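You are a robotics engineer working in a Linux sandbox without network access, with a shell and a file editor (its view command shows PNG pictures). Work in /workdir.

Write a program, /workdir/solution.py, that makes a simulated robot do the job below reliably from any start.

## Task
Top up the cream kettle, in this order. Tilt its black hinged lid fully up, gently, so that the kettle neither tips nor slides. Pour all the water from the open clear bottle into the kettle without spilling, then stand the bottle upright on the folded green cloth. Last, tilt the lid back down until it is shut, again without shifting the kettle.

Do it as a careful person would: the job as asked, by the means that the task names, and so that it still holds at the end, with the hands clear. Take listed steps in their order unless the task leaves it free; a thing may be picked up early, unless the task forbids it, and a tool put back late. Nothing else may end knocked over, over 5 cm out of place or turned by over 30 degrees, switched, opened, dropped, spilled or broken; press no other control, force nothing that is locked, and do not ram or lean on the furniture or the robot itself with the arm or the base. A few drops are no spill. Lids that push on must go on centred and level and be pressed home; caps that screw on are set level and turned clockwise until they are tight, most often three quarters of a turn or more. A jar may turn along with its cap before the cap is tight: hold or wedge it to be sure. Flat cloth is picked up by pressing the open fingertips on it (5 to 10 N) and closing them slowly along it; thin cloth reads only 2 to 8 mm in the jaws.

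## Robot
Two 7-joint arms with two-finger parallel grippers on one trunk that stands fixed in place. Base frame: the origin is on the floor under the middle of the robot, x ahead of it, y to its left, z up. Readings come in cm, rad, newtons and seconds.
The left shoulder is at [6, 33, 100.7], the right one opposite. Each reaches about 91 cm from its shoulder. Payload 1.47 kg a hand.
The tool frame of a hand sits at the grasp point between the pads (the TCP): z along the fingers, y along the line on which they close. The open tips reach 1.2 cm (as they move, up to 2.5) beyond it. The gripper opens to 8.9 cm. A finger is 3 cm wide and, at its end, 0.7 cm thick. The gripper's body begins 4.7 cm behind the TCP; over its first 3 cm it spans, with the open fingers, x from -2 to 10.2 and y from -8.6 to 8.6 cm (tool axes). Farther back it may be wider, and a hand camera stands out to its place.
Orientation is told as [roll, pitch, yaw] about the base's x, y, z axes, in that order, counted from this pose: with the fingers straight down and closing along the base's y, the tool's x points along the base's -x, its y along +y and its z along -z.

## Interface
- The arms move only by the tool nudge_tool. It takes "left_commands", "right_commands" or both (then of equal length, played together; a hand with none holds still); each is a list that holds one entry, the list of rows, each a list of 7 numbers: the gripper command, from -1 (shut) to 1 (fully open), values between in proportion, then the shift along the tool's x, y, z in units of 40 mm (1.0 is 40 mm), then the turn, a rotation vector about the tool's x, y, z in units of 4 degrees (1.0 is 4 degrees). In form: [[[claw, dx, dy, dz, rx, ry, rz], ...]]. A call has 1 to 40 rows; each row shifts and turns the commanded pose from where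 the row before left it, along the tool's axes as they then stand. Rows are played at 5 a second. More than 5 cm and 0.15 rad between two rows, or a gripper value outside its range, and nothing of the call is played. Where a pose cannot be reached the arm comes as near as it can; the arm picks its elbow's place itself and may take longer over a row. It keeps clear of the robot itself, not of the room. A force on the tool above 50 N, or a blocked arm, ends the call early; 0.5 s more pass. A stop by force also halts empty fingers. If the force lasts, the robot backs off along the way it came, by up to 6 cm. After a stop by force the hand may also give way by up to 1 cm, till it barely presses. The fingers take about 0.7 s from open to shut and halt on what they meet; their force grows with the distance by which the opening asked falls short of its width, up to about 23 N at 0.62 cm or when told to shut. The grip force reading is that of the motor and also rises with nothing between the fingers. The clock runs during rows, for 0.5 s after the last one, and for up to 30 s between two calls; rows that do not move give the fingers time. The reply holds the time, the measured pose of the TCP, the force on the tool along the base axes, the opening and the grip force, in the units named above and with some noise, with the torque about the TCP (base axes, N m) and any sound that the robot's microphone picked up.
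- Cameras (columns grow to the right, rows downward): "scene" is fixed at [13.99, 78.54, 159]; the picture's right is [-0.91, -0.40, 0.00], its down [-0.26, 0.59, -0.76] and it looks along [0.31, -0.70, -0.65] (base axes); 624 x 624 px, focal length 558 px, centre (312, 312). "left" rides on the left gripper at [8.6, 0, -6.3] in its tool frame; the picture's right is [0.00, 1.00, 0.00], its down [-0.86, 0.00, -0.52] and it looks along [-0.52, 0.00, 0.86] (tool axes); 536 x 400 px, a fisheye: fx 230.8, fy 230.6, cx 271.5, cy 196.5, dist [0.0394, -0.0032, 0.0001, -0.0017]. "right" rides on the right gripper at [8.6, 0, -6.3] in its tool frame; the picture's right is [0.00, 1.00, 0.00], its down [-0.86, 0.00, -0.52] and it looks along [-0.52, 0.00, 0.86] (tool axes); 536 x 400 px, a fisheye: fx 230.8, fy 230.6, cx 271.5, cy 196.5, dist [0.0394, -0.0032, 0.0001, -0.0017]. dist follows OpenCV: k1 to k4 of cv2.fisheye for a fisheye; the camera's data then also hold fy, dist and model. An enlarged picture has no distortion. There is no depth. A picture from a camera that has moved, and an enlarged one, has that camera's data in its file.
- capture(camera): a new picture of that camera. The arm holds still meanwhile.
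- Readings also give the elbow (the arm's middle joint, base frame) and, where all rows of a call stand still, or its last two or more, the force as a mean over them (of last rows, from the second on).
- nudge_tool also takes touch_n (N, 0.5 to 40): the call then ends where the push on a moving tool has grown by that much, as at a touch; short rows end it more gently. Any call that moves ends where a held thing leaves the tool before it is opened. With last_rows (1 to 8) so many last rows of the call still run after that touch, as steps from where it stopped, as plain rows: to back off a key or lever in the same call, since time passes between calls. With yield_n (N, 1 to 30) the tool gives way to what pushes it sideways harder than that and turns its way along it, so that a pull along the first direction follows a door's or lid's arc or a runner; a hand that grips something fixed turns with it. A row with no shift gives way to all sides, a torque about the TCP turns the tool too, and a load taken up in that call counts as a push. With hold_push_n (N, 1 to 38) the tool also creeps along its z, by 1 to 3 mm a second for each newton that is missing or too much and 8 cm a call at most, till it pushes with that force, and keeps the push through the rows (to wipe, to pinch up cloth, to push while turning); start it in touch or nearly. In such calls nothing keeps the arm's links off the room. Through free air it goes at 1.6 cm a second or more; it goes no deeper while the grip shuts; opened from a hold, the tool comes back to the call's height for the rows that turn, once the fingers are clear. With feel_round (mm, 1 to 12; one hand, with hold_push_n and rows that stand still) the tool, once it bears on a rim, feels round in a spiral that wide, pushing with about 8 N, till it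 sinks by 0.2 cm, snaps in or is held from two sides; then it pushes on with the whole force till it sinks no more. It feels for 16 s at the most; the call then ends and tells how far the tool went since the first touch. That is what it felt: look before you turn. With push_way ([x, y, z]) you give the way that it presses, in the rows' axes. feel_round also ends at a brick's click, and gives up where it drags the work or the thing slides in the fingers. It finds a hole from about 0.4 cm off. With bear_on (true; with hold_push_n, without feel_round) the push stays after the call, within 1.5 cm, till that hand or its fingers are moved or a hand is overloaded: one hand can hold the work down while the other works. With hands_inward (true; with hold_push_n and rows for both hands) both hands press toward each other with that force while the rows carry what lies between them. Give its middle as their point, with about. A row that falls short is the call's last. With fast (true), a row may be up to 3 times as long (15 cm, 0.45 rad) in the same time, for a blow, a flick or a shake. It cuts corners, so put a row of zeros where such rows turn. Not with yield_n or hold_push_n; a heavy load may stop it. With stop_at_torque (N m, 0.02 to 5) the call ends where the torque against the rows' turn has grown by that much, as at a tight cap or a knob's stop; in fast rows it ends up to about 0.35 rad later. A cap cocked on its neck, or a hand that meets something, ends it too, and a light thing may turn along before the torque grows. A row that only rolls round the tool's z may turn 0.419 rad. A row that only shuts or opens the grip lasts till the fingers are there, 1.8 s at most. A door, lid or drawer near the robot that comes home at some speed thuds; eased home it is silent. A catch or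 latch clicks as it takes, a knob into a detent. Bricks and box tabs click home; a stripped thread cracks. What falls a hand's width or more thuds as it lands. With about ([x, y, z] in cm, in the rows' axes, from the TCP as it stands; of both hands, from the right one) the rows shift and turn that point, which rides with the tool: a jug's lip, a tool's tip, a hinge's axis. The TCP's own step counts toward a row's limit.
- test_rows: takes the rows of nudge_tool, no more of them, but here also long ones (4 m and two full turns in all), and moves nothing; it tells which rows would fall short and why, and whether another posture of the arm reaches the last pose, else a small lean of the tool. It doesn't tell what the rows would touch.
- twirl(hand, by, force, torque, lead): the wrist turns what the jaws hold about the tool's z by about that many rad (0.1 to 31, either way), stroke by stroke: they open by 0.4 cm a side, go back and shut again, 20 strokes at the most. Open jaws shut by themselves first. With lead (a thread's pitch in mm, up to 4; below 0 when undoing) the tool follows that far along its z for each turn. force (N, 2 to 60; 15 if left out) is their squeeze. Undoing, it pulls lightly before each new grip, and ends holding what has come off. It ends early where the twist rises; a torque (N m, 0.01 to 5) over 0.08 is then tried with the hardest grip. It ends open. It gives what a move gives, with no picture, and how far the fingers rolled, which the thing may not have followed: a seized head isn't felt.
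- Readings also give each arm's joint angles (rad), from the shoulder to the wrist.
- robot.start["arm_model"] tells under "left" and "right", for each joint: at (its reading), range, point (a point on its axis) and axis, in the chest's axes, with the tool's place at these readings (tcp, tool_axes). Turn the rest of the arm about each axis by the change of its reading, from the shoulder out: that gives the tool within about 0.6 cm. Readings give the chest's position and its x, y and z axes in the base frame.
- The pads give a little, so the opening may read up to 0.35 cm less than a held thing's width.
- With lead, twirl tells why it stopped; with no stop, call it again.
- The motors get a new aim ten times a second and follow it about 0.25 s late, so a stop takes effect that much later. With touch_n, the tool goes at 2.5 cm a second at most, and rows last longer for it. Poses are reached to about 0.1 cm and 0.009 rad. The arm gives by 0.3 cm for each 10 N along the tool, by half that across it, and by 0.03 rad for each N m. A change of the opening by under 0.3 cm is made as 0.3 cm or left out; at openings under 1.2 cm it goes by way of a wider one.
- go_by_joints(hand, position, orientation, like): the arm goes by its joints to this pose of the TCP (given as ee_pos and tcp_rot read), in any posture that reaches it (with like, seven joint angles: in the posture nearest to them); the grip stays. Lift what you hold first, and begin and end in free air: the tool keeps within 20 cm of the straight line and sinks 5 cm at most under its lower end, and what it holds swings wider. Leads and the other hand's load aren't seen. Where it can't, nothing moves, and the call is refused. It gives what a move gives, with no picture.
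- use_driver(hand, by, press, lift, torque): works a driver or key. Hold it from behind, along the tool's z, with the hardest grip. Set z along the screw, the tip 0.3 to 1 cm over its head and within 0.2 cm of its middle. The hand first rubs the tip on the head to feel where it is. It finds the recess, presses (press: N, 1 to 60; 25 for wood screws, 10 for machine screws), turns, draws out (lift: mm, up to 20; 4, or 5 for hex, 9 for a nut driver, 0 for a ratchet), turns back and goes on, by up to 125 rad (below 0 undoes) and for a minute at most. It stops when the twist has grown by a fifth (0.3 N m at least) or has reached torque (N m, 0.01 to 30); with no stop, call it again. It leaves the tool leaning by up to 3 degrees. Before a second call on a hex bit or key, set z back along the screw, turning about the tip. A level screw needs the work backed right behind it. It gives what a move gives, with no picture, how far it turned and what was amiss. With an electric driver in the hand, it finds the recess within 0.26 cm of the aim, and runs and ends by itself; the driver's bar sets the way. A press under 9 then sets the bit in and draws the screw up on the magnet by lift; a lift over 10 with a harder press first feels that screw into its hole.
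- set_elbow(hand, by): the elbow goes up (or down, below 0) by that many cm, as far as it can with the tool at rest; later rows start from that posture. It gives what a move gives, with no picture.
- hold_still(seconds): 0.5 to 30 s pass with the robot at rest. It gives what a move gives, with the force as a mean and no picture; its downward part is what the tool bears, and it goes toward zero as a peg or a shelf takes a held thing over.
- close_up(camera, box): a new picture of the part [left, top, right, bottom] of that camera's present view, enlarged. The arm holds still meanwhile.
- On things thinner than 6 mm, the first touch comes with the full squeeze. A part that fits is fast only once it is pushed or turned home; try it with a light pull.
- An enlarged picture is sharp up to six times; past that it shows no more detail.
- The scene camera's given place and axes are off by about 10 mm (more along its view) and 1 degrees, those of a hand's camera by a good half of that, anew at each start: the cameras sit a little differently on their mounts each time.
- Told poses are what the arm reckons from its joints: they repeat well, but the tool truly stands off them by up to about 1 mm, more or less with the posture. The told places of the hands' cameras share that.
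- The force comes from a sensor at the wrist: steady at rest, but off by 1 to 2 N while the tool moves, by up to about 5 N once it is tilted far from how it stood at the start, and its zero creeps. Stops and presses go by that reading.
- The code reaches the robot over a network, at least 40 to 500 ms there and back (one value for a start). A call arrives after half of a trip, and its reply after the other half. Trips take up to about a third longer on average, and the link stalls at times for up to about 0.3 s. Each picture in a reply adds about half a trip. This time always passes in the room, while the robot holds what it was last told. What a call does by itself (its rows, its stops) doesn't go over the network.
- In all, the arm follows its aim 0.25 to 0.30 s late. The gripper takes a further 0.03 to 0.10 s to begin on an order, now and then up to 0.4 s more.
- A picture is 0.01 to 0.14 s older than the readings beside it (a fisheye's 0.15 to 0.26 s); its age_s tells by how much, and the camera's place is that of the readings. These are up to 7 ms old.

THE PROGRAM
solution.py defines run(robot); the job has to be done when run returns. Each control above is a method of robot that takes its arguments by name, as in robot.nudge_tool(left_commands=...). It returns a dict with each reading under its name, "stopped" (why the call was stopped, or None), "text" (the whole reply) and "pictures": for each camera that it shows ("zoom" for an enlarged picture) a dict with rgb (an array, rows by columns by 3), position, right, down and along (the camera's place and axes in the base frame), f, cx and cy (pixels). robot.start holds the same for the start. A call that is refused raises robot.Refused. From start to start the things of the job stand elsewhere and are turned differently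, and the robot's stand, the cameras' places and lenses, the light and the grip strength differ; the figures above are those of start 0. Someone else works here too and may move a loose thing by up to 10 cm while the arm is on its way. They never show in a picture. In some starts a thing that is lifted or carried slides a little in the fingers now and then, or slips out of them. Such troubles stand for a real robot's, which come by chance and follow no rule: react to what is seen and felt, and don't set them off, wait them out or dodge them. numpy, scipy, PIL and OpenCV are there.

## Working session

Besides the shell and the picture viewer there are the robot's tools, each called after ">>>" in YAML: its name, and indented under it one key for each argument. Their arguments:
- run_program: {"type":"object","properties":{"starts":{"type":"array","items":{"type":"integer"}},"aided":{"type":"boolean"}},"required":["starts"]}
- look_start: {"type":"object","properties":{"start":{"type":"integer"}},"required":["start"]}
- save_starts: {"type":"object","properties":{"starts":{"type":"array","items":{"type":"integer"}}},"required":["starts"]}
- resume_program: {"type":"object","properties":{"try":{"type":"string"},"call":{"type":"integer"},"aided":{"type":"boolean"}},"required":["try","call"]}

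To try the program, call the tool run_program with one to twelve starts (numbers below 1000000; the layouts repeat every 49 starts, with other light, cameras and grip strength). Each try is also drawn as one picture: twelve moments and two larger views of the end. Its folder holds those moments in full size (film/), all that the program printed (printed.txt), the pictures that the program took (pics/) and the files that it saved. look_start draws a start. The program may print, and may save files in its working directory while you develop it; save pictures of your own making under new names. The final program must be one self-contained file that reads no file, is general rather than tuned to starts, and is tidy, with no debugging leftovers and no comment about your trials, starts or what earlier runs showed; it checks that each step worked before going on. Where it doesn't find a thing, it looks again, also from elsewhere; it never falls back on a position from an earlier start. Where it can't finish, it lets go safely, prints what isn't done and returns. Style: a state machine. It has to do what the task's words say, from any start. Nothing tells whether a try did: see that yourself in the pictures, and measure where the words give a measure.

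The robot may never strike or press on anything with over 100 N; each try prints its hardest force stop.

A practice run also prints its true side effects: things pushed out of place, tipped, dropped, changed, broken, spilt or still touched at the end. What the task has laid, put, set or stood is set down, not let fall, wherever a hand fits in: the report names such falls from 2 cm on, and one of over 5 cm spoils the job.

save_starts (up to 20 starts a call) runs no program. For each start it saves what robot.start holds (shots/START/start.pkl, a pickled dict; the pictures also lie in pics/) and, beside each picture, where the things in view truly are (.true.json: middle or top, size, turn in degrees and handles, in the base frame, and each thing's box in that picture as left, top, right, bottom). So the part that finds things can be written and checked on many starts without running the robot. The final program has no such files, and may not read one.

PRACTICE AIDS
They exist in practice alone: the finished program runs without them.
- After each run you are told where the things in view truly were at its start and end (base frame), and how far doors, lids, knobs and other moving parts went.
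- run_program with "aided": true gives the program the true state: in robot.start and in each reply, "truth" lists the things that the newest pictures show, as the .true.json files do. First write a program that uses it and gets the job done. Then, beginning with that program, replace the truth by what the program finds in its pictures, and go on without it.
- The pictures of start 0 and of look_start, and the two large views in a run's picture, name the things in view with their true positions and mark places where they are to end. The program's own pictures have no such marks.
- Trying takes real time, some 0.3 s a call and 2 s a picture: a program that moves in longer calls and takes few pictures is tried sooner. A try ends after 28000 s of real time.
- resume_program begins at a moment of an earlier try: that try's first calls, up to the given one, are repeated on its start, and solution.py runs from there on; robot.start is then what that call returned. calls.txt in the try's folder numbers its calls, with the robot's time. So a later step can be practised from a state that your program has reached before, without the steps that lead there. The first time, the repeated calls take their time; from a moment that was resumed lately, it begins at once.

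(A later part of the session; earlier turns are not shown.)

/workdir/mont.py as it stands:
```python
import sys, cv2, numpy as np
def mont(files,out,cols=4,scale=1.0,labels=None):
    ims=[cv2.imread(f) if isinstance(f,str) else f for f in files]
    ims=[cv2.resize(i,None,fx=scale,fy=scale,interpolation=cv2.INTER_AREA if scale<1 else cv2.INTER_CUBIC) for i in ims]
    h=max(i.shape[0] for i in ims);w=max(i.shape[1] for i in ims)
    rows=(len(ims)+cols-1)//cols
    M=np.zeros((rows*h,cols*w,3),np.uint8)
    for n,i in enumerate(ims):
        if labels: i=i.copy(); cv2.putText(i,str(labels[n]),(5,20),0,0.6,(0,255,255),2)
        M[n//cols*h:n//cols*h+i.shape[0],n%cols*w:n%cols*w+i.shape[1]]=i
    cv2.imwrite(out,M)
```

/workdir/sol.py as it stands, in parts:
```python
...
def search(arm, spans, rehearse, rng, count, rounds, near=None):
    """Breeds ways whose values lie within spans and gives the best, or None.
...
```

```bash
cd /workdir && sed -n 1400,1856p solution.py
```

```text
        if count == 0 and sum(not view.hidden(place_of(neck)) for view in views) > 0:
            raise Trouble("the bottle is no longer where it was")
        return replace(scene, bottle=ring - RING_HEIGHT * UP)

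    def fallen(self, scene):
        """The hand may cover the lying bottle; then nothing new is learnt of it."""
        ring = carried(scene.fallen, RING_HEIGHT * UP)
        fallen = fit_fallen(self.cameras.all_close(ring, 17.0), ring)
        return scene if fallen is None else replace(scene, fallen=fallen)

    def cloth(self, scene):
        """Hand and bottle may cover most of the cloth; then nothing new is learnt of it."""
        middle, share = find_cloth(self.cameras.all_wide(), scene.cloth)
        return replace(scene, cloth=middle) if share > 0.5 else scene

    def grip(self, tool, grip):
        """The tool's pose in the frame of the bottle that it holds, which may have slid and turned between the pads.

        A slide counts only if it is more than the cameras that show it can be wrong by."""
        neck = tool @ inverse(grip) @ pose(place=RING_HEIGHT * UP)
        ring, count = fit_ring(self.cameras.all_close(place_of(neck), 8.0), neck, 3.5, (0.5, 0.5, 0.5))
        slide = carried(inverse(neck), ring) * [1.0, 0.0, 1.0]
        if norm(slide) < (0.5 if count > 1 else 1.0):
            return grip
        lean = pose(turn([0.0, 1.0, 0.0], 0.35 * slide[0] / (RING_HEIGHT - grip[2, 3])), slide)
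        return pose(place=RING_HEIGHT * UP) @ inverse(lean) @ pose(place=-RING_HEIGHT * UP) @ grip


# ------------------------------------------------------------------------------------------------
# The job
# ------------------------------------------------------------------------------------------------

# Where the right camera stands, what it looks at and how it is rolled; the left one mirrors this.
PARKED = ((30.0, -56.0, 138.0), (54.0, -12.0, BENCH), 0.0)
LOOKOUTS = (((46.0, -30.0, 126.0), (56.0, -18.0, BENCH), -1.0), ((54.0, -14.0, 130.0), (58.0, -8.0, BENCH), 0.7))
# How far off a thing may turn out to be without a new plan.
LEEWAY_OF_THINGS = {"kettle": 1.5, "bottle": 1.5, "cloth": 2.5, "fallen": 4.0}


class State(Enum):
    SURVEY = "survey the bench"
    LOOK = "see what is left to do"
    RAISE_LID = "tilt the lid up"
    TAKE = "take the bottle"
    PICK_UP = "pick the fallen bottle up"
    LAY = "lay the bottle down nearer"
    POUR = "pour the water into the kettle"
    STAND = "stand the bottle down"
    LOWER_LID = "tilt the lid shut"
    RECOVER = "get clear"
    DONE = "done"


# How many setbacks and how many visits a state may have, where that is not as usual.
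PATIENCE = {State.LOOK: (3, 40), State.RECOVER: (5, 40)}


class Job:
    """The state machine: each step does its part, checks it and names the next state."""

    def __init__(self, robot):
        self.body = Body(robot)
        self.cameras = Cameras(self.body)
        self.eyes = Eyes(self.cameras)
        self.rng = np.random.default_rng(0)
        self.scene = Scene()
        self.surveyed = self.poured = False
        self.stood_at = self.way_out = None
        self.leeway = 0.0

    def run(self):
        steps = {State.SURVEY: self.survey, State.LOOK: self.look, State.RAISE_LID: self.raise_lid,
                 State.TAKE: self.take, State.PICK_UP: self.pick_up, State.LAY: self.lay, State.POUR: self.pour,
                 State.STAND: self.stand, State.LOWER_LID: self.lower_lid, State.RECOVER: self.recover}
        state, setbacks, visits = State.SURVEY, Counter(), Counter()
        while state is not State.DONE:
            visits[state] += 1
            most_setbacks, most_visits = PATIENCE.get(state, (5, 9))
            if setbacks[state] >= most_setbacks or visits[state] > most_visits:
                return self.give_up(state)
            print(f"{self.body.readings['time_s']:.0f} s: {state.value}")
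            self.leeway = 0.08 * setbacks[state]
            try:
                state = steps[state]()
            except Trouble as trouble:
                print(f"  {trouble}")
                setbacks[state] += 1
                state = State.RECOVER
        print("The kettle is topped up and shut, and the bottle stands on the cloth.")

    def give_up(self, state):
        """Lets go of everything as safely as it can and tells what is left undone."""
        self.leeway = 0.3
        for step in (self.get_clear, self.put_down) * 2 + (self.get_clear, self.park):
            try:
                step()
            except Trouble as trouble:
                print(f"  {trouble}")
        done = {"tilting the lid up": self.poured or self.scene.lid > LID_IS_UP, "pouring the water": self.poured,
                "standing the empty bottle on the cloth": self.poured and self.bottle_on_cloth(),
                "shutting the lid": False}
        print(f"Could not {state.value}. Not done: {', '.join(step for step in done if not done[step])}.")

    def put_down(self):
        if self.body.hold and self.stand() is State.LAY:
            self.lay()

    # Getting about

    def surroundings(self, hand):
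        return replace(self.scene, idle_arm=self.body.balls(other(hand)), leeway=self.leeway)

    def route(self, hand, goal):
        held = None if hand in self.body.free_hands() else inverse(self.body.hold.grip)
        return plan_route(self.body.arms[hand], self.body.joints(hand), goal, self.surroundings(hand), self.rng, held)

    def travel(self, hand, goal):
        """Brings the arm to a posture by way of the airway."""
        route = self.route(hand, goal)
        if route is None:
            raise Trouble(f"no clear route for the {hand} arm")
        self.body.follow_route(hand, route)

    def point_camera(self, hand, eye, target, roll):
        mirror = np.array([1.0, -self.body.arms[hand].side, 1.0])
        goal = self.cameras.aimed(hand, eye * mirror, target * mirror, roll * mirror[1])
        if distance(self.body.tool(hand), goal) > 1.5:
            way = plan_posture(self.body.arms[hand], goal, self.surroundings(hand), self.rng)
            if way is None:
                raise Trouble(f"the {hand} camera can't get to its place")
            self.travel(hand, way["first"])

    def park(self):
        """Parks the free hands, the one that is farther out first."""
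        for hand in sorted(self.body.free_hands(), key=lambda hand: -place_of(self.body.tool(hand))[0]):
            self.point_camera(hand, *PARKED)

    def look_round(self):
        """Finds the things anew, from where the hands park or else from the lookouts; tells whether it has."""
        for hand, lookout in [(None, None), *product(self.body.free_hands(), LOOKOUTS)]:
            self.park()
            try:
                if hand:
                    self.point_camera(hand, *lookout)
                self.scene = self.eyes.everything(self.scene)
            except Trouble as trouble:
                print(f"  {trouble}")
                continue
            self.park()
            return True
        return False

    def look_again(self, thing):
        """Takes a close look at a thing, which has to be about where it was."""
        before, self.scene = self.scene, getattr(self.eyes, thing)(self.scene)
        was, now = getattr(before, thing), getattr(self.scene, thing)
        if (distance(was, now) if now.ndim == 2 else norm(now - was)) > LEEWAY_OF_THINGS[thing]:
            raise Trouble("a thing is no longer where it was")

    def get_clear(self):
        """Lets go of a thing that stands by itself and rises into the airway; a held bottle is righted and raised."""
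        body, hold = self.body, self.body.hold
        if hold and body.has_lost_bottle():
            self.way_out, body.hold = (hold.hand, JAW_SPAN, body.tool(hold.hand)), None
        elif hold and hold.tipped:
            self.tilt_bottle(0.0, 0.25)
        elif hold:
            rise = max(0.1, CARRYING_HEIGHT - body.held_bottle()[2, 3])
            body.glide(hold.hand, [shifted(body.tool(hold.hand), rise * UP)], stride=1.5, within=np.inf)
        if self.way_out:
            hand, opening, off = self.way_out
            body.jaws(hand, opening, rows=8)
            body.glide(hand, [off], stride=0.7, within=np.inf)
            self.way_out = hand, opening, hovering(body.arms[hand], body.tool(hand))
            body.glide(hand, [self.way_out[2]], stride=1.5, within=np.inf)
            self.way_out = None

    def recover(self):
        self.get_clear()
        if self.body.hold:
            self.body.hold.pour = None
        return State.LOOK if self.surveyed else State.SURVEY

    # Looking

    def survey(self):
        views = [self.cameras.view(hand, self.cameras.lenses[hand]) for hand in HANDS]
        self.park()
        for hand in HANDS:
            for viewpoint in (*LOOKOUTS, PARKED):
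                self.point_camera(hand, *viewpoint)
                views.append(self.cameras.wide(hand))
        self.eyes.calibrate(views + [self.cameras.wide("scene")])
        self.surveyed = True
        return State.LOOK

    def bottle_on_cloth(self):
        bottle, cloth = self.scene.bottle, self.scene.cloth
        return bottle is not None and cloth is not None and norm(bottle[:2] - cloth[:2]) < 4.5

    def look(self):
        """Decides by what it sees; a held bottle that is in the way of the view is stood down first."""
        found = self.look_round()
        if self.body.hold:
            return State.POUR if found and not self.poured and self.scene.lid > LID_FALLS else State.STAND
        if not found:
            raise Trouble("not everything was found")
        if self.scene.fallen is not None:
            if not self.poured:
                raise Trouble("the bottle has fallen over with its water")
            return State.PICK_UP
        if not self.poured:
            return State.TAKE if self.scene.lid > LID_IS_UP else State.RAISE_LID
        if not self.bottle_on_cloth():
            return State.TAKE
        return State.LOWER_LID if self.scene.lid > LID_IS_SHUT else State.DONE

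    # The lid

    def raise_lid(self):
        return self.tilt_lid(LID_OPEN)

    def lower_lid(self):
        return self.tilt_lid(0.0)

    def tilt_lid(self, goal):
        body = self.body
        way = best_of(plan_lid(body.arms[hand], self.surroundings(hand), self.rng, slip)
                      for slip in (0.0, 0.6, 1.2, 1.2) for hand in HANDS[::-1])
        if way is None:
            raise Trouble("the lid's knob is out of reach")
        hand = way["hand"]
        body.jaws(hand, KNOB_JAWS)
        zero = ForceZero(body, hand)
        for end in ("open", "shut") if self.scene.lid < LID_OPEN / 2 else ("shut", "open"):
            self.travel(hand, way[end])
            zero.sample()
        swing = [(angle, 0.0) for angle in np.linspace(self.scene.lid, goal, 10)]
        stages = [(self.scene.lid, KNOB_APPROACH), *swing, (goal, KNOB_APPROACH)]
        body.confirm(way, [knob_pose(self.scene.kettle, angle, way, back) for angle, back in stages])
        for back in (KNOB_APPROACH, 2.5, 0.0):
            self.look_again("kettle")
            self.way_out = hand, KNOB_JAWS, knob_pose(self.scene.kettle, self.scene.lid, way, KNOB_APPROACH)
            body.glide(hand, [knob_pose(self.scene.kettle, self.scene.lid, way, back)], stride=0.5, touch_n=6.0)
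        zero.sample()
        if abs(body.jaws(hand, 0.0, rows=10) - 2 * KNOB_RADIUS + 0.15) > 0.4:
            raise Trouble("the fingers have not found the knob")
        self.swing_lid(way, goal, zero)
        self.get_clear()
        return State.LOOK

    def swing_lid(self, way, goal, zero):
        """Carries the knob round the hinge in short steps, giving way to what it feels, until the lid stops."""
        body, hand, kettle, start = self.body, way["hand"], self.scene.kettle, self.scene.lid
        sense = 1.0 if goal else -1.0
        angles = [*np.linspace(start, goal - sense * 0.045, int(abs(goal - start) / 0.085) + 1),
                  *(goal + sense * np.radians([-1.2, -0.3, 0.4, 1.1, 1.8]))]
        aim = body.tool(hand)
        given = place_of(aim) - place_of(knob_pose(kettle, start, way))
        for angle in angles:
            self.way_out = hand, KNOB_JAWS, shifted(knob_pose(kettle, angle, way, KNOB_APPROACH), given)
            spoke = carried(kettle @ lid_swing(angle), KNOB) - carried(kettle, HINGE)
            forward = sense * unit(np.cross(kettle[:3, 1], spoke))
            for _ in range(4):
                last, aim = aim, shifted(knob_pose(kettle, angle, way), given)
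                if not body.play(hand, last, between(last, aim, 3) + [aim]):
                    raise Trouble("the lid's swing was stopped")
                push = zero.push()
                given = given + GIVE * push
                if body.opening(hand) < 1.8:
                    raise Trouble("the knob has slipped from the fingers")
                if norm(given) > 1.2:
                    raise Trouble("the lid does not go the way it should")
                if sense * (angle - goal) > -0.01 and push @ forward < -1.6:
                    body.play(hand, aim, [shifted(aim, GIVE * push)])
                    return
                if norm(push) < 2.5:
                    break

    # The bottle

    def check_hold(self):
        """Makes sure that the bottle is still in the fingers and notes how it has slid in them."""
        hold = self.body.hold
        if self.body.has_lost_bottle():
            raise Trouble("the bottle has slipped from the fingers")
        hold.grip = self.eyes.grip(self.body.tool(hold.hand), hold.grip)

    def take(self):
        body, scenes = self.body, {hand: self.surroundings(hand) for hand in HANDS}
        if self.poured:
            ways = (plan_shift(body.arms[hand], bottle_grip(*grip), scenes[hand], self.rng)
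                    for grip in GRIPS for hand in HANDS)
        else:
            ways = (plan_take_and_pour(body.arms[hand], bottle_grip(*grip), veers, scenes[hand], self.rng)
                    for grip in GRIPS for hand in HANDS for veers in VEERS)
        way = best_of(ways)
        if way is None:
            raise Trouble("no way to take the bottle")
        hand, grip = way["hand"], way["grip"]
        body.jaws(hand, JAW_SPAN)
        self.travel(hand, way["hover"])
        stages = ((BOTTLE_APPROACH, 12.0), (BOTTLE_APPROACH, 0.0), (4.5, 0.0), (0.0, 0.0))
        frames = [upright(self.scene.bottle + rise * UP, way, back) for back, rise in stages]
        body.confirm(way, [frame @ grip for frame in frames + [aloft(self.scene.bottle, way)]])
        for back, rise in stages:
            self.look_again("bottle")
            self.way_out = hand, JAW_SPAN, upright(self.scene.bottle + rise * UP, way, BOTTLE_APPROACH) @ grip
            body.glide(hand, [upright(self.scene.bottle + rise * UP, way, back) @ grip], stride=0.5, touch_n=5.0)
        self.stood_at = self.scene.bottle
        self.look_again("bottle")
        self.grasp(way)
        body.glide(hand, [aloft(self.stood_at, way) @ grip], stride=1.5)
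        return State.STAND if self.poured else State.POUR

    def pick_up(self):
        """Takes the empty bottle from above after it has slipped out of the fingers."""
        body, scenes = self.body, {hand: self.surroundings(hand) for hand in HANDS}
        way = best_of(plan_pick(body.arms[hand], bottle_grip(*grip), foot, scenes[hand], self.rng)
                      for foot in (self.scene.cloth, self.stood_at) for grip in PICKING_GRIPS for hand in HANDS)
        way = way or best_of(plan_lay(body.arms[hand], self.scene.fallen, bottle_grip(*grip), scenes[hand], self.rng)
                             for grip in FETCHING_GRIPS for hand in HANDS)
        if way is None:
            raise Trouble("no way to pick the bottle up")
        hand, grip = way["hand"], way["grip"]
        body.jaws(hand, JAW_SPAN)
        self.travel(hand, way["hover"])
        body.confirm(way, [leaning(self.scene.fallen, way, back) @ grip for back in (BOTTLE_APPROACH, 0.0)])
        for back in (BOTTLE_APPROACH, 0.0):
            self.look_again("fallen")
            off = leaning(self.scene.fallen, way, BOTTLE_APPROACH) @ grip
            self.way_out = hand, JAW_SPAN, off
            body.glide(hand, [leaning(self.scene.fallen, way, back) @ grip], stride=0.5, touch_n=5.0)
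        self.grasp(way)
        body.glide(hand, [off, hovering(body.arms[hand], off, way["draw"])], stride=1.5)
        return State.STAND

    def grasp(self, way):
        """Shuts the fingers on the bottle, lifts it a little and makes sure that it has come along."""
        body, hand = self.body, way["hand"]
        if abs(body.jaws(hand, 0.0, rows=12) - GRIP_JAWS + 0.2) > 0.5:
            raise Trouble("the fingers have not found the bottle")
        body.hold, self.way_out = Hold(hand, way["grip"], way.get("pour")), None
        self.scene = replace(self.scene, bottle=None, fallen=None)
        body.glide(hand, [shifted(body.tool(hand), 2.0 * UP)], stride=0.4)
        self.check_hold()

    def pouring_poses(self, tilts):
        way, grip = self.body.hold.pour, self.body.hold.grip
        return [pouring(way["kettle"], way, tilt) @ grip for tilt in tilts]

    def tilt_bottle(self, end, rate):
        """Follows the pouring curve to this tilt, at so many rad a second."""
        hold, start = self.body.hold, self.body.bottle_tilt()
        tilts = np.linspace(start, end, int(abs(end - start) / 0.08) + 2)[1:]
        hold.tipped = True
        self.body.glide(hold.hand, self.pouring_poses(tilts), stride=1.2, swing=rate / 5)
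        hold.tipped = end > 0

    def pour_is_outdated(self):
        """Whether the kettle, or the bottle in the fingers, has moved since the pouring was planned."""
        way, grip = self.body.hold.pour, self.body.hold.grip
        return not way or max(distance(way["kettle"], self.scene.kettle), distance(way["grip"], grip)) > 1.5

    def pour(self):
        body, hold = self.body, self.body.hold
        self.check_hold()
        if hold.grip[2, 3] > HIGHEST_GRIP:
            print("  the bottle has slid down to its shoulder and is taken anew")
            return State.STAND
        if self.pour_is_outdated():
            arm, scene, near = body.arms[hold.hand], self.surroundings(hold.hand), body.joints(hold.hand)
            hold.pour = best_of(plan_pour(arm, hold.grip, scene, self.rng, veers, near) for veers in VEERS)
        route = hold.pour and self.route(hold.hand, hold.pour["ready"])
        if route is None:
            return State.STAND
        body.follow_route(hold.hand, route)
        body.confirm(hold.pour, self.pouring_poses(np.linspace(0, FULL_TILT, 25)))
        for tilt, rate in ((0.55, 0.2), (1.0, 0.2), (FULL_TILT, 0.07)):
            self.check_hold()
            self.look_again("kettle")
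            if self.scene.lid < LID_FALLS:
                raise Trouble("the lid is no longer up")
            if self.pour_is_outdated():
                raise Trouble("the bottle or the kettle has shifted too far for this way of pouring")
            hold.pour["kettle"] = self.scene.kettle
            self.tilt_bottle(tilt, rate)
        self.drain()
        self.poured = True
        self.tilt_bottle(0.0, 0.25)
        return State.STAND

    def drain(self):
        """Holds the bottle mouth down until it gets no lighter."""
        body, hand = self.body, self.body.hold.hand
        load = body.force(hand, 2.0)[2]
        for _ in range(6):
            before, load = load, body.force(hand, 2.0)[2]
            if load - before < 0.06:
                self.check_hold()
                if body.bottle_tilt() > FULL_TILT - 0.15:
                    return
                self.tilt_bottle(FULL_TILT, 0.07)
        raise Trouble("the bottle has not run empty")

    def stand(self):
        body, hand = self.body, self.body.hold.hand
        self.check_hold()
        places = (self.scene.cloth, self.stood_at) if self.poured else (self.stood_at, self.scene.cloth)
        for foot, near in product(places, (body.joints(hand), None)):
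            way = plan_stand(body.arms[hand], foot, body.hold.grip, self.surroundings(hand), self.rng, near)
            route = way and self.route(hand, way["first"])
            if route is not None:
                break
        else:
            if self.poured and body.bottle_tilt() > 1.0:
                return State.LAY
            raise Trouble("no way to stand the bottle down")
        body.follow_route(hand, route)
        body.confirm(way, [upright(foot, way, back) @ body.hold.grip for back in (0.0, BOTTLE_APPROACH)])
        for rise in (14.0, 4.0):
            body.glide(hand, [upright(foot + rise * UP, way) @ body.hold.grip], stride=1.5)
            self.check_hold()
            self.look_again("cloth")
        self.set_down(upright(foot, way))
        self.scene = replace(self.scene, bottle=foot)
        self.get_clear()
        return State.LOOK

    def lay(self):
        """Lays the fetched bottle down within easy reach, where it can be taken by a better grip."""
        body, hand, grip = self.body, self.body.hold.hand, self.body.hold.grip
        middle = np.array([min(self.stood_at[0], 58.0), self.stood_at[1], BENCH + BOTTLE_RADIUS])
        berths = [lying(middle + 9.0 * heading(yaw), yaw) for yaw in (0.0, -0.8, 0.8, -1.6, 1.6)]
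        way = best_of(plan_lay(body.arms[hand], berth, grip, self.surroundings(hand), self.rng) for berth in berths)
        if way is None:
            raise Trouble("no way to lay the bottle down")
        self.travel(hand, way["hover"])
        body.glide(hand, [leaning(way["berth"], way, back) @ grip for back in (BOTTLE_APPROACH, 4.0)], stride=1.5)
        self.set_down(leaning(way["berth"], way))
        self.get_clear()
        return State.LOOK

    def set_down(self, frame):
        """Lowers the held bottle toward this frame until it is felt to touch, and opens the fingers."""
        body, hand = self.body, self.body.hold.hand
        start = body.tool(hand)
        if body.play(hand, start, between(start, shifted(frame, -2.0 * UP) @ body.hold.grip, 60), touch_n=2.5):
            raise Trouble("the bottle has not touched down")
        if body.has_lost_bottle():
            raise Trouble("the bottle has slipped from the fingers")
        body.hold, self.way_out = None, (hand, JAW_SPAN, shifted(body.tool(hand), -BOTTLE_APPROACH * frame[:3, 0]))
        body.jaws(hand, JAW_SPAN, rows=10)


def run(robot):
    Job(robot).run()
```

```bash
cd /workdir && ls runs/038_start1039/film; cat runs/038_start1039/calls.txt | sed -n 135,215p | cut -c1-140
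```

```text
00_0s.png
01_23s.png
02_58s.png
03_77s.png
04_101s.png
05_131s.png
06_182s.png
07_218s.png
08_276s.png
09_322s.png
10_446s.png
11_486s.png
135 208.1 s close_up
136 214.1 s nudge_tool
137 217.9 s nudge_tool
138 218.1 s close_up
139 218.6 s close_up
140 219.0 s close_up
141 225.0 s nudge_tool
142 226.2 s nudge_tool
143 226.5 s close_up
144 226.9 s close_up
145 227.3 s close_up
146 230.9 s nudge_tool
147 231.2 s capture
148 231.6 s close_up
149 232.0 s close_up
150 235.4 s nudge_tool
151 235.7 s capture
152 236.1 s close_up
153 236.5 s close_up
154 240.3 s nudge_tool
155 242.7 s nudge_tool
156 243.0 s capture
157 243.4 s close_up
158 243.8 s close_up
159 249.0 s nudge_tool
160 249.3 s capture
161 249.7 s close_up
162 250.1 s close_up
163 251.8 s go_by_joints
164 253.0 s go_by_joints
165 253.3 s test_rows
166 253.6 s capture
167 254.0 s close_up
168 254.5 s close_up
169 254.9 s close_up
170 255.4 s close_up
171 255.8 s close_up
172 260.4 s nudge_tool
173 260.7 s capture
174 261.1 s close_up
175 261.5 s close_up
176 262.0 s capture
177 262.4 s close_up
178 262.8 s close_up
179 267.0 s nudge_tool
180 267.3 s capture
181 267.7 s close_up
182 268.1 s close_up
183 268.6 s capture
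184 269.0 s close_up
185 269.4 s close_up
186 275.6 s nudge_tool
187 281.4 s nudge_tool
188 287.2 s nudge_tool
189 289.4 s nudge_tool
190 292.2 s hold_still
191 295.0 s hold_still
192 295.3 s capture
193 295.7 s close_up
194 296.1 s close_up
195 302.1 s nudge_tool
196 306.9 s nudge_tool
197 307.2 s capture
198 307.6 s close_up
199 308.0 s close_up
200 310.8 s go_by_joints
201 311.1 s test_rows
202 314.4 s nudge_tool
203 314.6 s capture
204 315.1 s close_up
205 315.5 s close_up
206 316.0 s capture
207 316.4 s capture
208 316.8 s capture
209 320.0 s nudge_tool
210 320.3 s capture
211 320.7 s close_up
212 321.1 s close_up
213 321.6 s capture
214 322.0 s capture
215 322.5 s capture
```

```bash
cd /workdir && cat > endm.py <<'EOF'
import sys, glob, os, json, re
from mont import mont
run = sys.argv[1]
dirs = sorted(glob.glob(f'runs/{run}_start*'))
files, labels = [], []
for d in dirs:
    f = sorted(glob.glob(d + '/film/*.png'))[-1]
    files.append(f); labels.append(d.split('start')[1])
mont(files, f'end_{run}.png', 4, 0.7, labels)
EOF
python endm.py 038; ls runs/038_start1039/pics | grep png | sed -n 30,140p | tr '\n' ' '; python -c "
import cv2; print(cv2.imread('/workdir/end_038.png').shape)"
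```

```text
140_right.png 141_scene.png 142_zoom.png 143_zoom.png 144_zoom.png 145_zoom.png 146_zoom.png 147_zoom.png 161_zoom.png 162_zoom.png 163_zoom.png 167_zoom.png 168_zoom.png 169_zoom.png 172_zoom.png 173_zoom.png 174_zoom.png 177_left.png 178_zoom.png 179_zoom.png 181_left.png 182_zoom.png 183_zoom.png 186_left.png 187_zoom.png 189_zoom.png 191_left.png 192_zoom.png 193_zoom.png 197_left.png 198_zoom.png 199_zoom.png 200_zoom.png 201_zoom.png 202_zoom.png 205_left.png 206_zoom.png 207_zoom.png 208_left.png 209_zoom.png 210_zoom.png 212_left.png 213_zoom.png 214_zoom.png 215_left.png 216_zoom.png 217_zoom.png 226_left.png 227_zoom.png 228_zoom.png 231_left.png 232_zoom.png 233_zoom.png 238_left.png 239_zoom.png 240_zoom.png 241_left.png 242_right.png 243_scene.png 245_left.png 246_zoom.png 247_zoom.png 248_left.png 249_right.png 250_scene.png 266_left.png 267_right.png 268_scene.png 269_zoom.png 270_zoom.png 271_zoom.png 272_zoom.png 273_zoom.png 274_zoom.png 290_zoom.png 291_zoom.png 292_zoom.png 294_zoom.png 295_zoom.png 296_zoom.png 299_zoom.png 300_zoom.png 301_zoom.png 346_left.png 347_right.png 348_scene.png 349_zoom.png 350_zoom.png 351_zoom.png 352_zoom.png 353_zoom.png 354_zoom.png (840, 1792, 3)
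```

View /workdir/end_038.png

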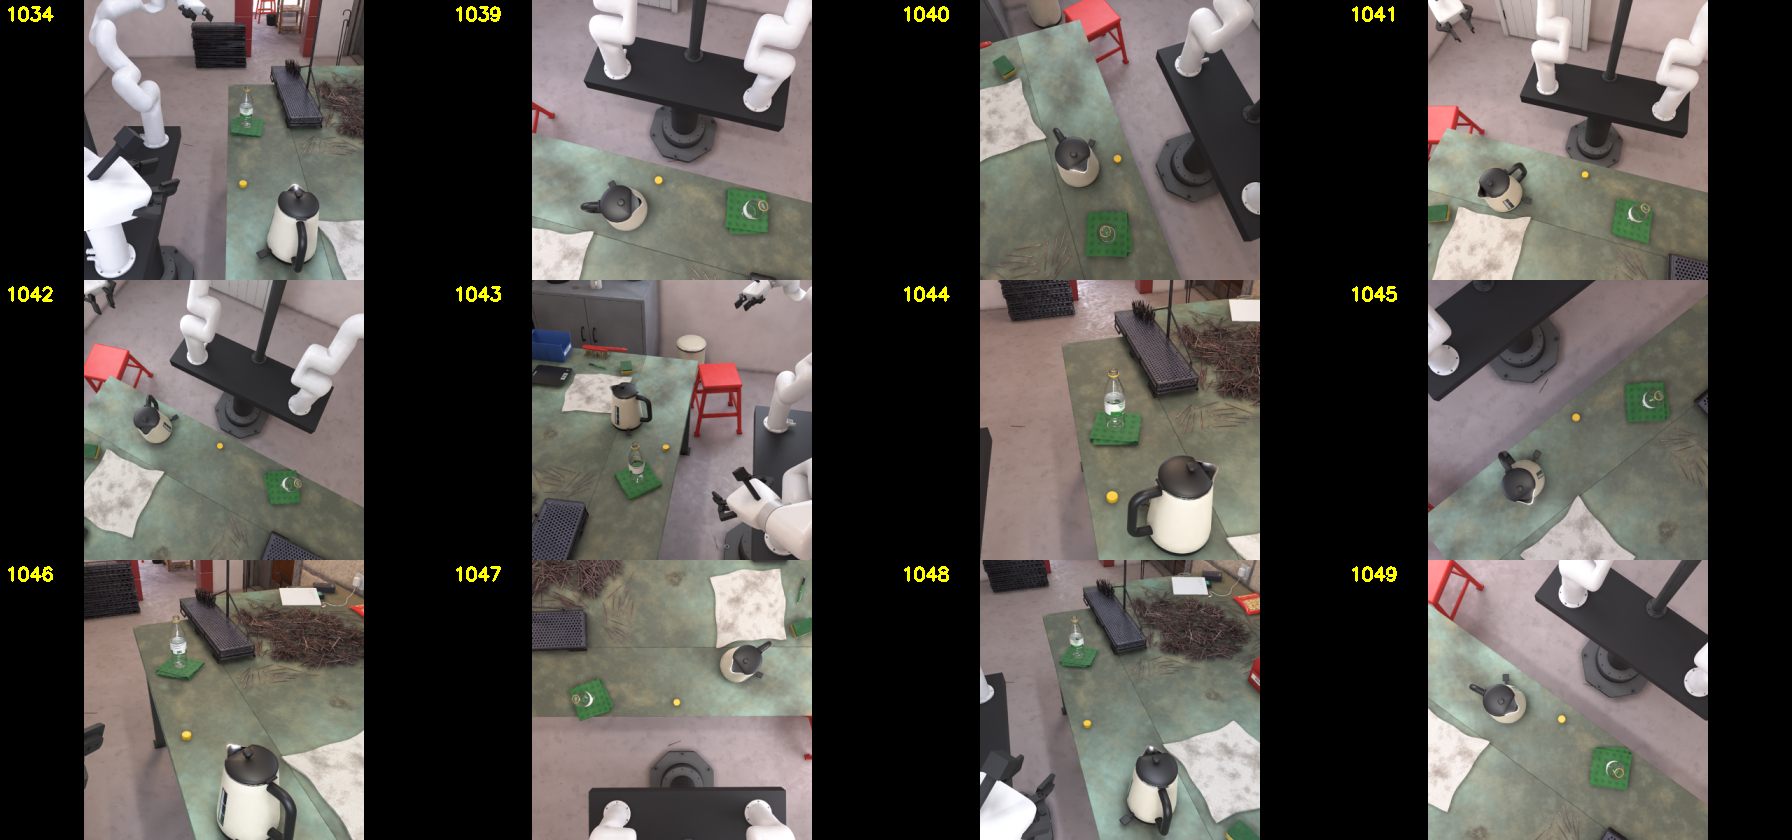

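```bash
cd /workdir && python - <<'EOF'
from mont import mont
import glob
d='runs/038_start1039/pics/'
fs=[d+n for n in ['057_zoom.png','058_zoom.png','059_zoom.png','060_zoom.png','062_zoom.png','063_zoom.png','226_left.png','227_zoom.png','228_zoom.png','349_zoom.png','350_zoom.png','351_zoom.png','352_zoom.png','353_zoom.png','354_zoom.png']]
mont(fs,'m1.png',5,0.55,[f[-12:-4] for f in fs])
EOF
```

```text
(no output)
```

View /workdir/m1.png

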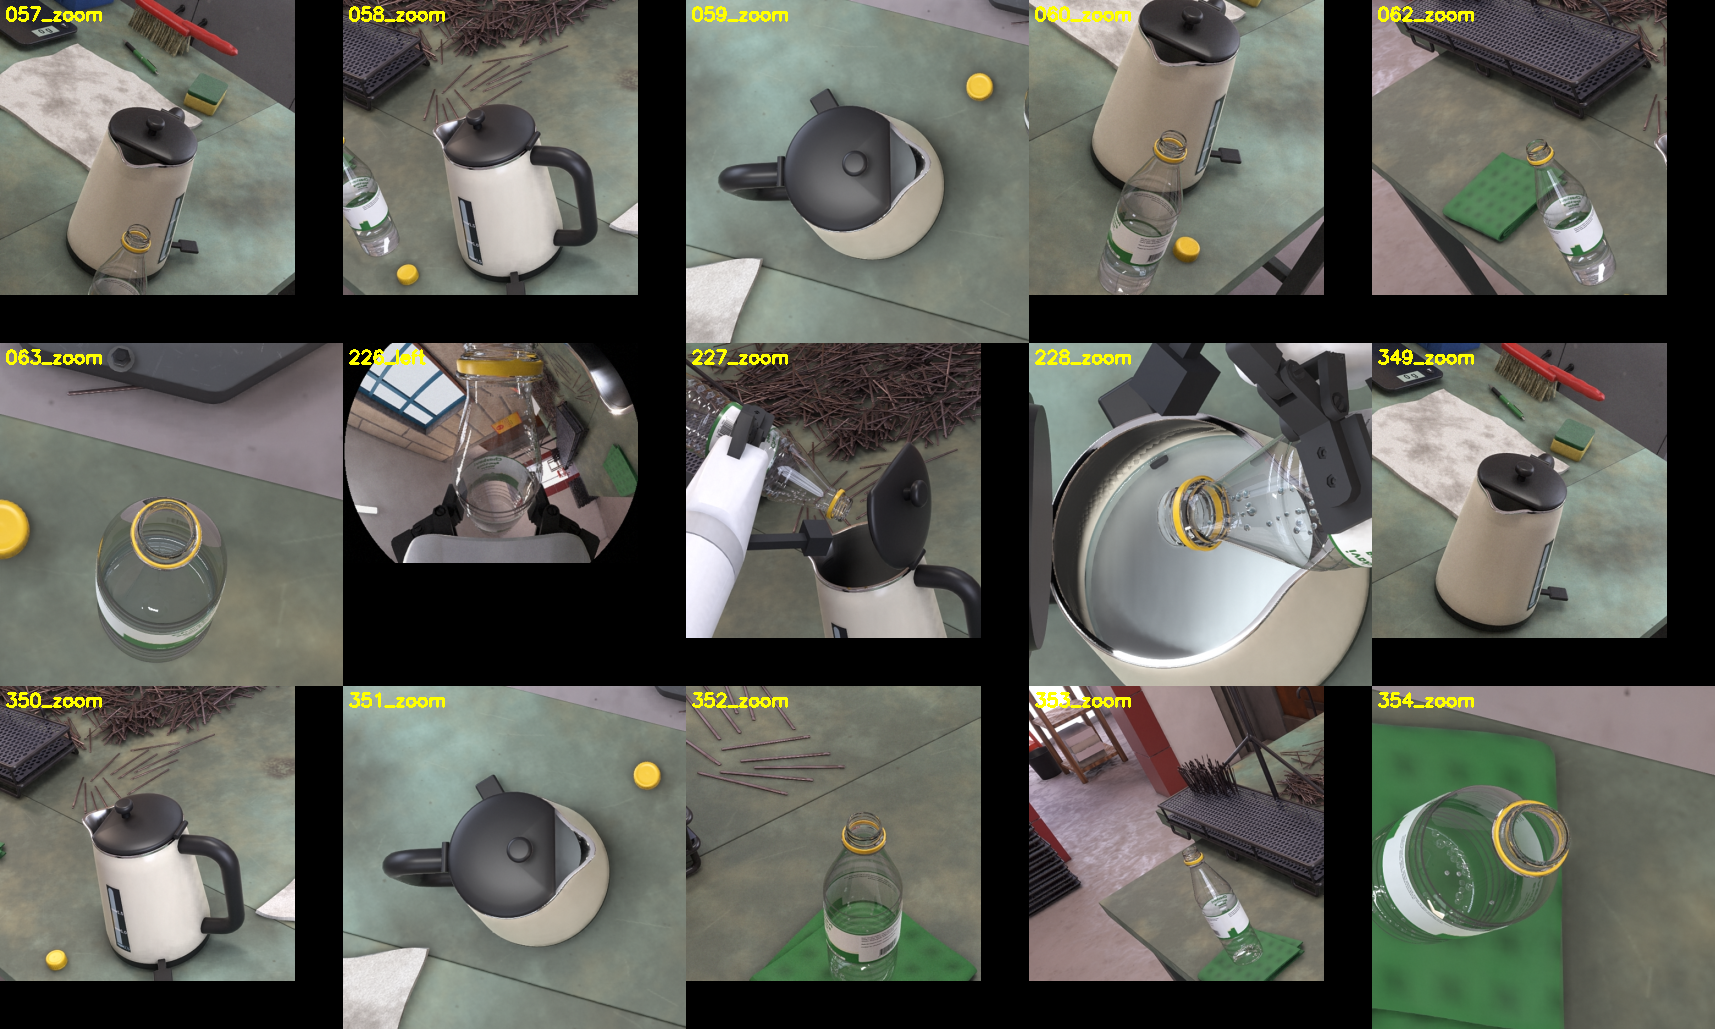

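```bash
cd /workdir && cat > drainm.py <<'EOF'
import sys, glob, re, cv2
from mont import mont
run = sys.argv[1]
files, labels = [], []
for d in sorted(glob.glob(f'runs/{run}_start*')):
    calls = [l.split() for l in open(d + '/calls.txt') if l.strip() and l.split()[0].isdigit()]
    names = [c[-1] for c in calls]
    # pictures taken right after the draining holds
    idx = [i for i in range(len(names) - 2) if names[i] == 'hold_still' and names[i + 1] == 'hold_still' and names[i + 2] != 'hold_still']
    if not idx:
        print(d, 'no drain'); continue
    i = idx[-1]
    # count pictures up to there
    n = sum(x in ('capture', 'close_up') for x in names[:i + 2])
    pics = sorted(p for p in glob.glob(d + '/pics/*.png') if not re.search(r'/000_', p))
    got = [p for p in pics[n:n + 3]]
    for p in got:
        if 'zoom' in p:
            im = cv2.resize(cv2.imread(p), (290, 290), interpolation=cv2.INTER_AREA)
            files.append(im); labels.append(d.split('start')[1])
mont(files, f'drain_{run}.png', 6, 1.0, labels)
EOF
python drainm.py 038
```

```text
(no output)
```

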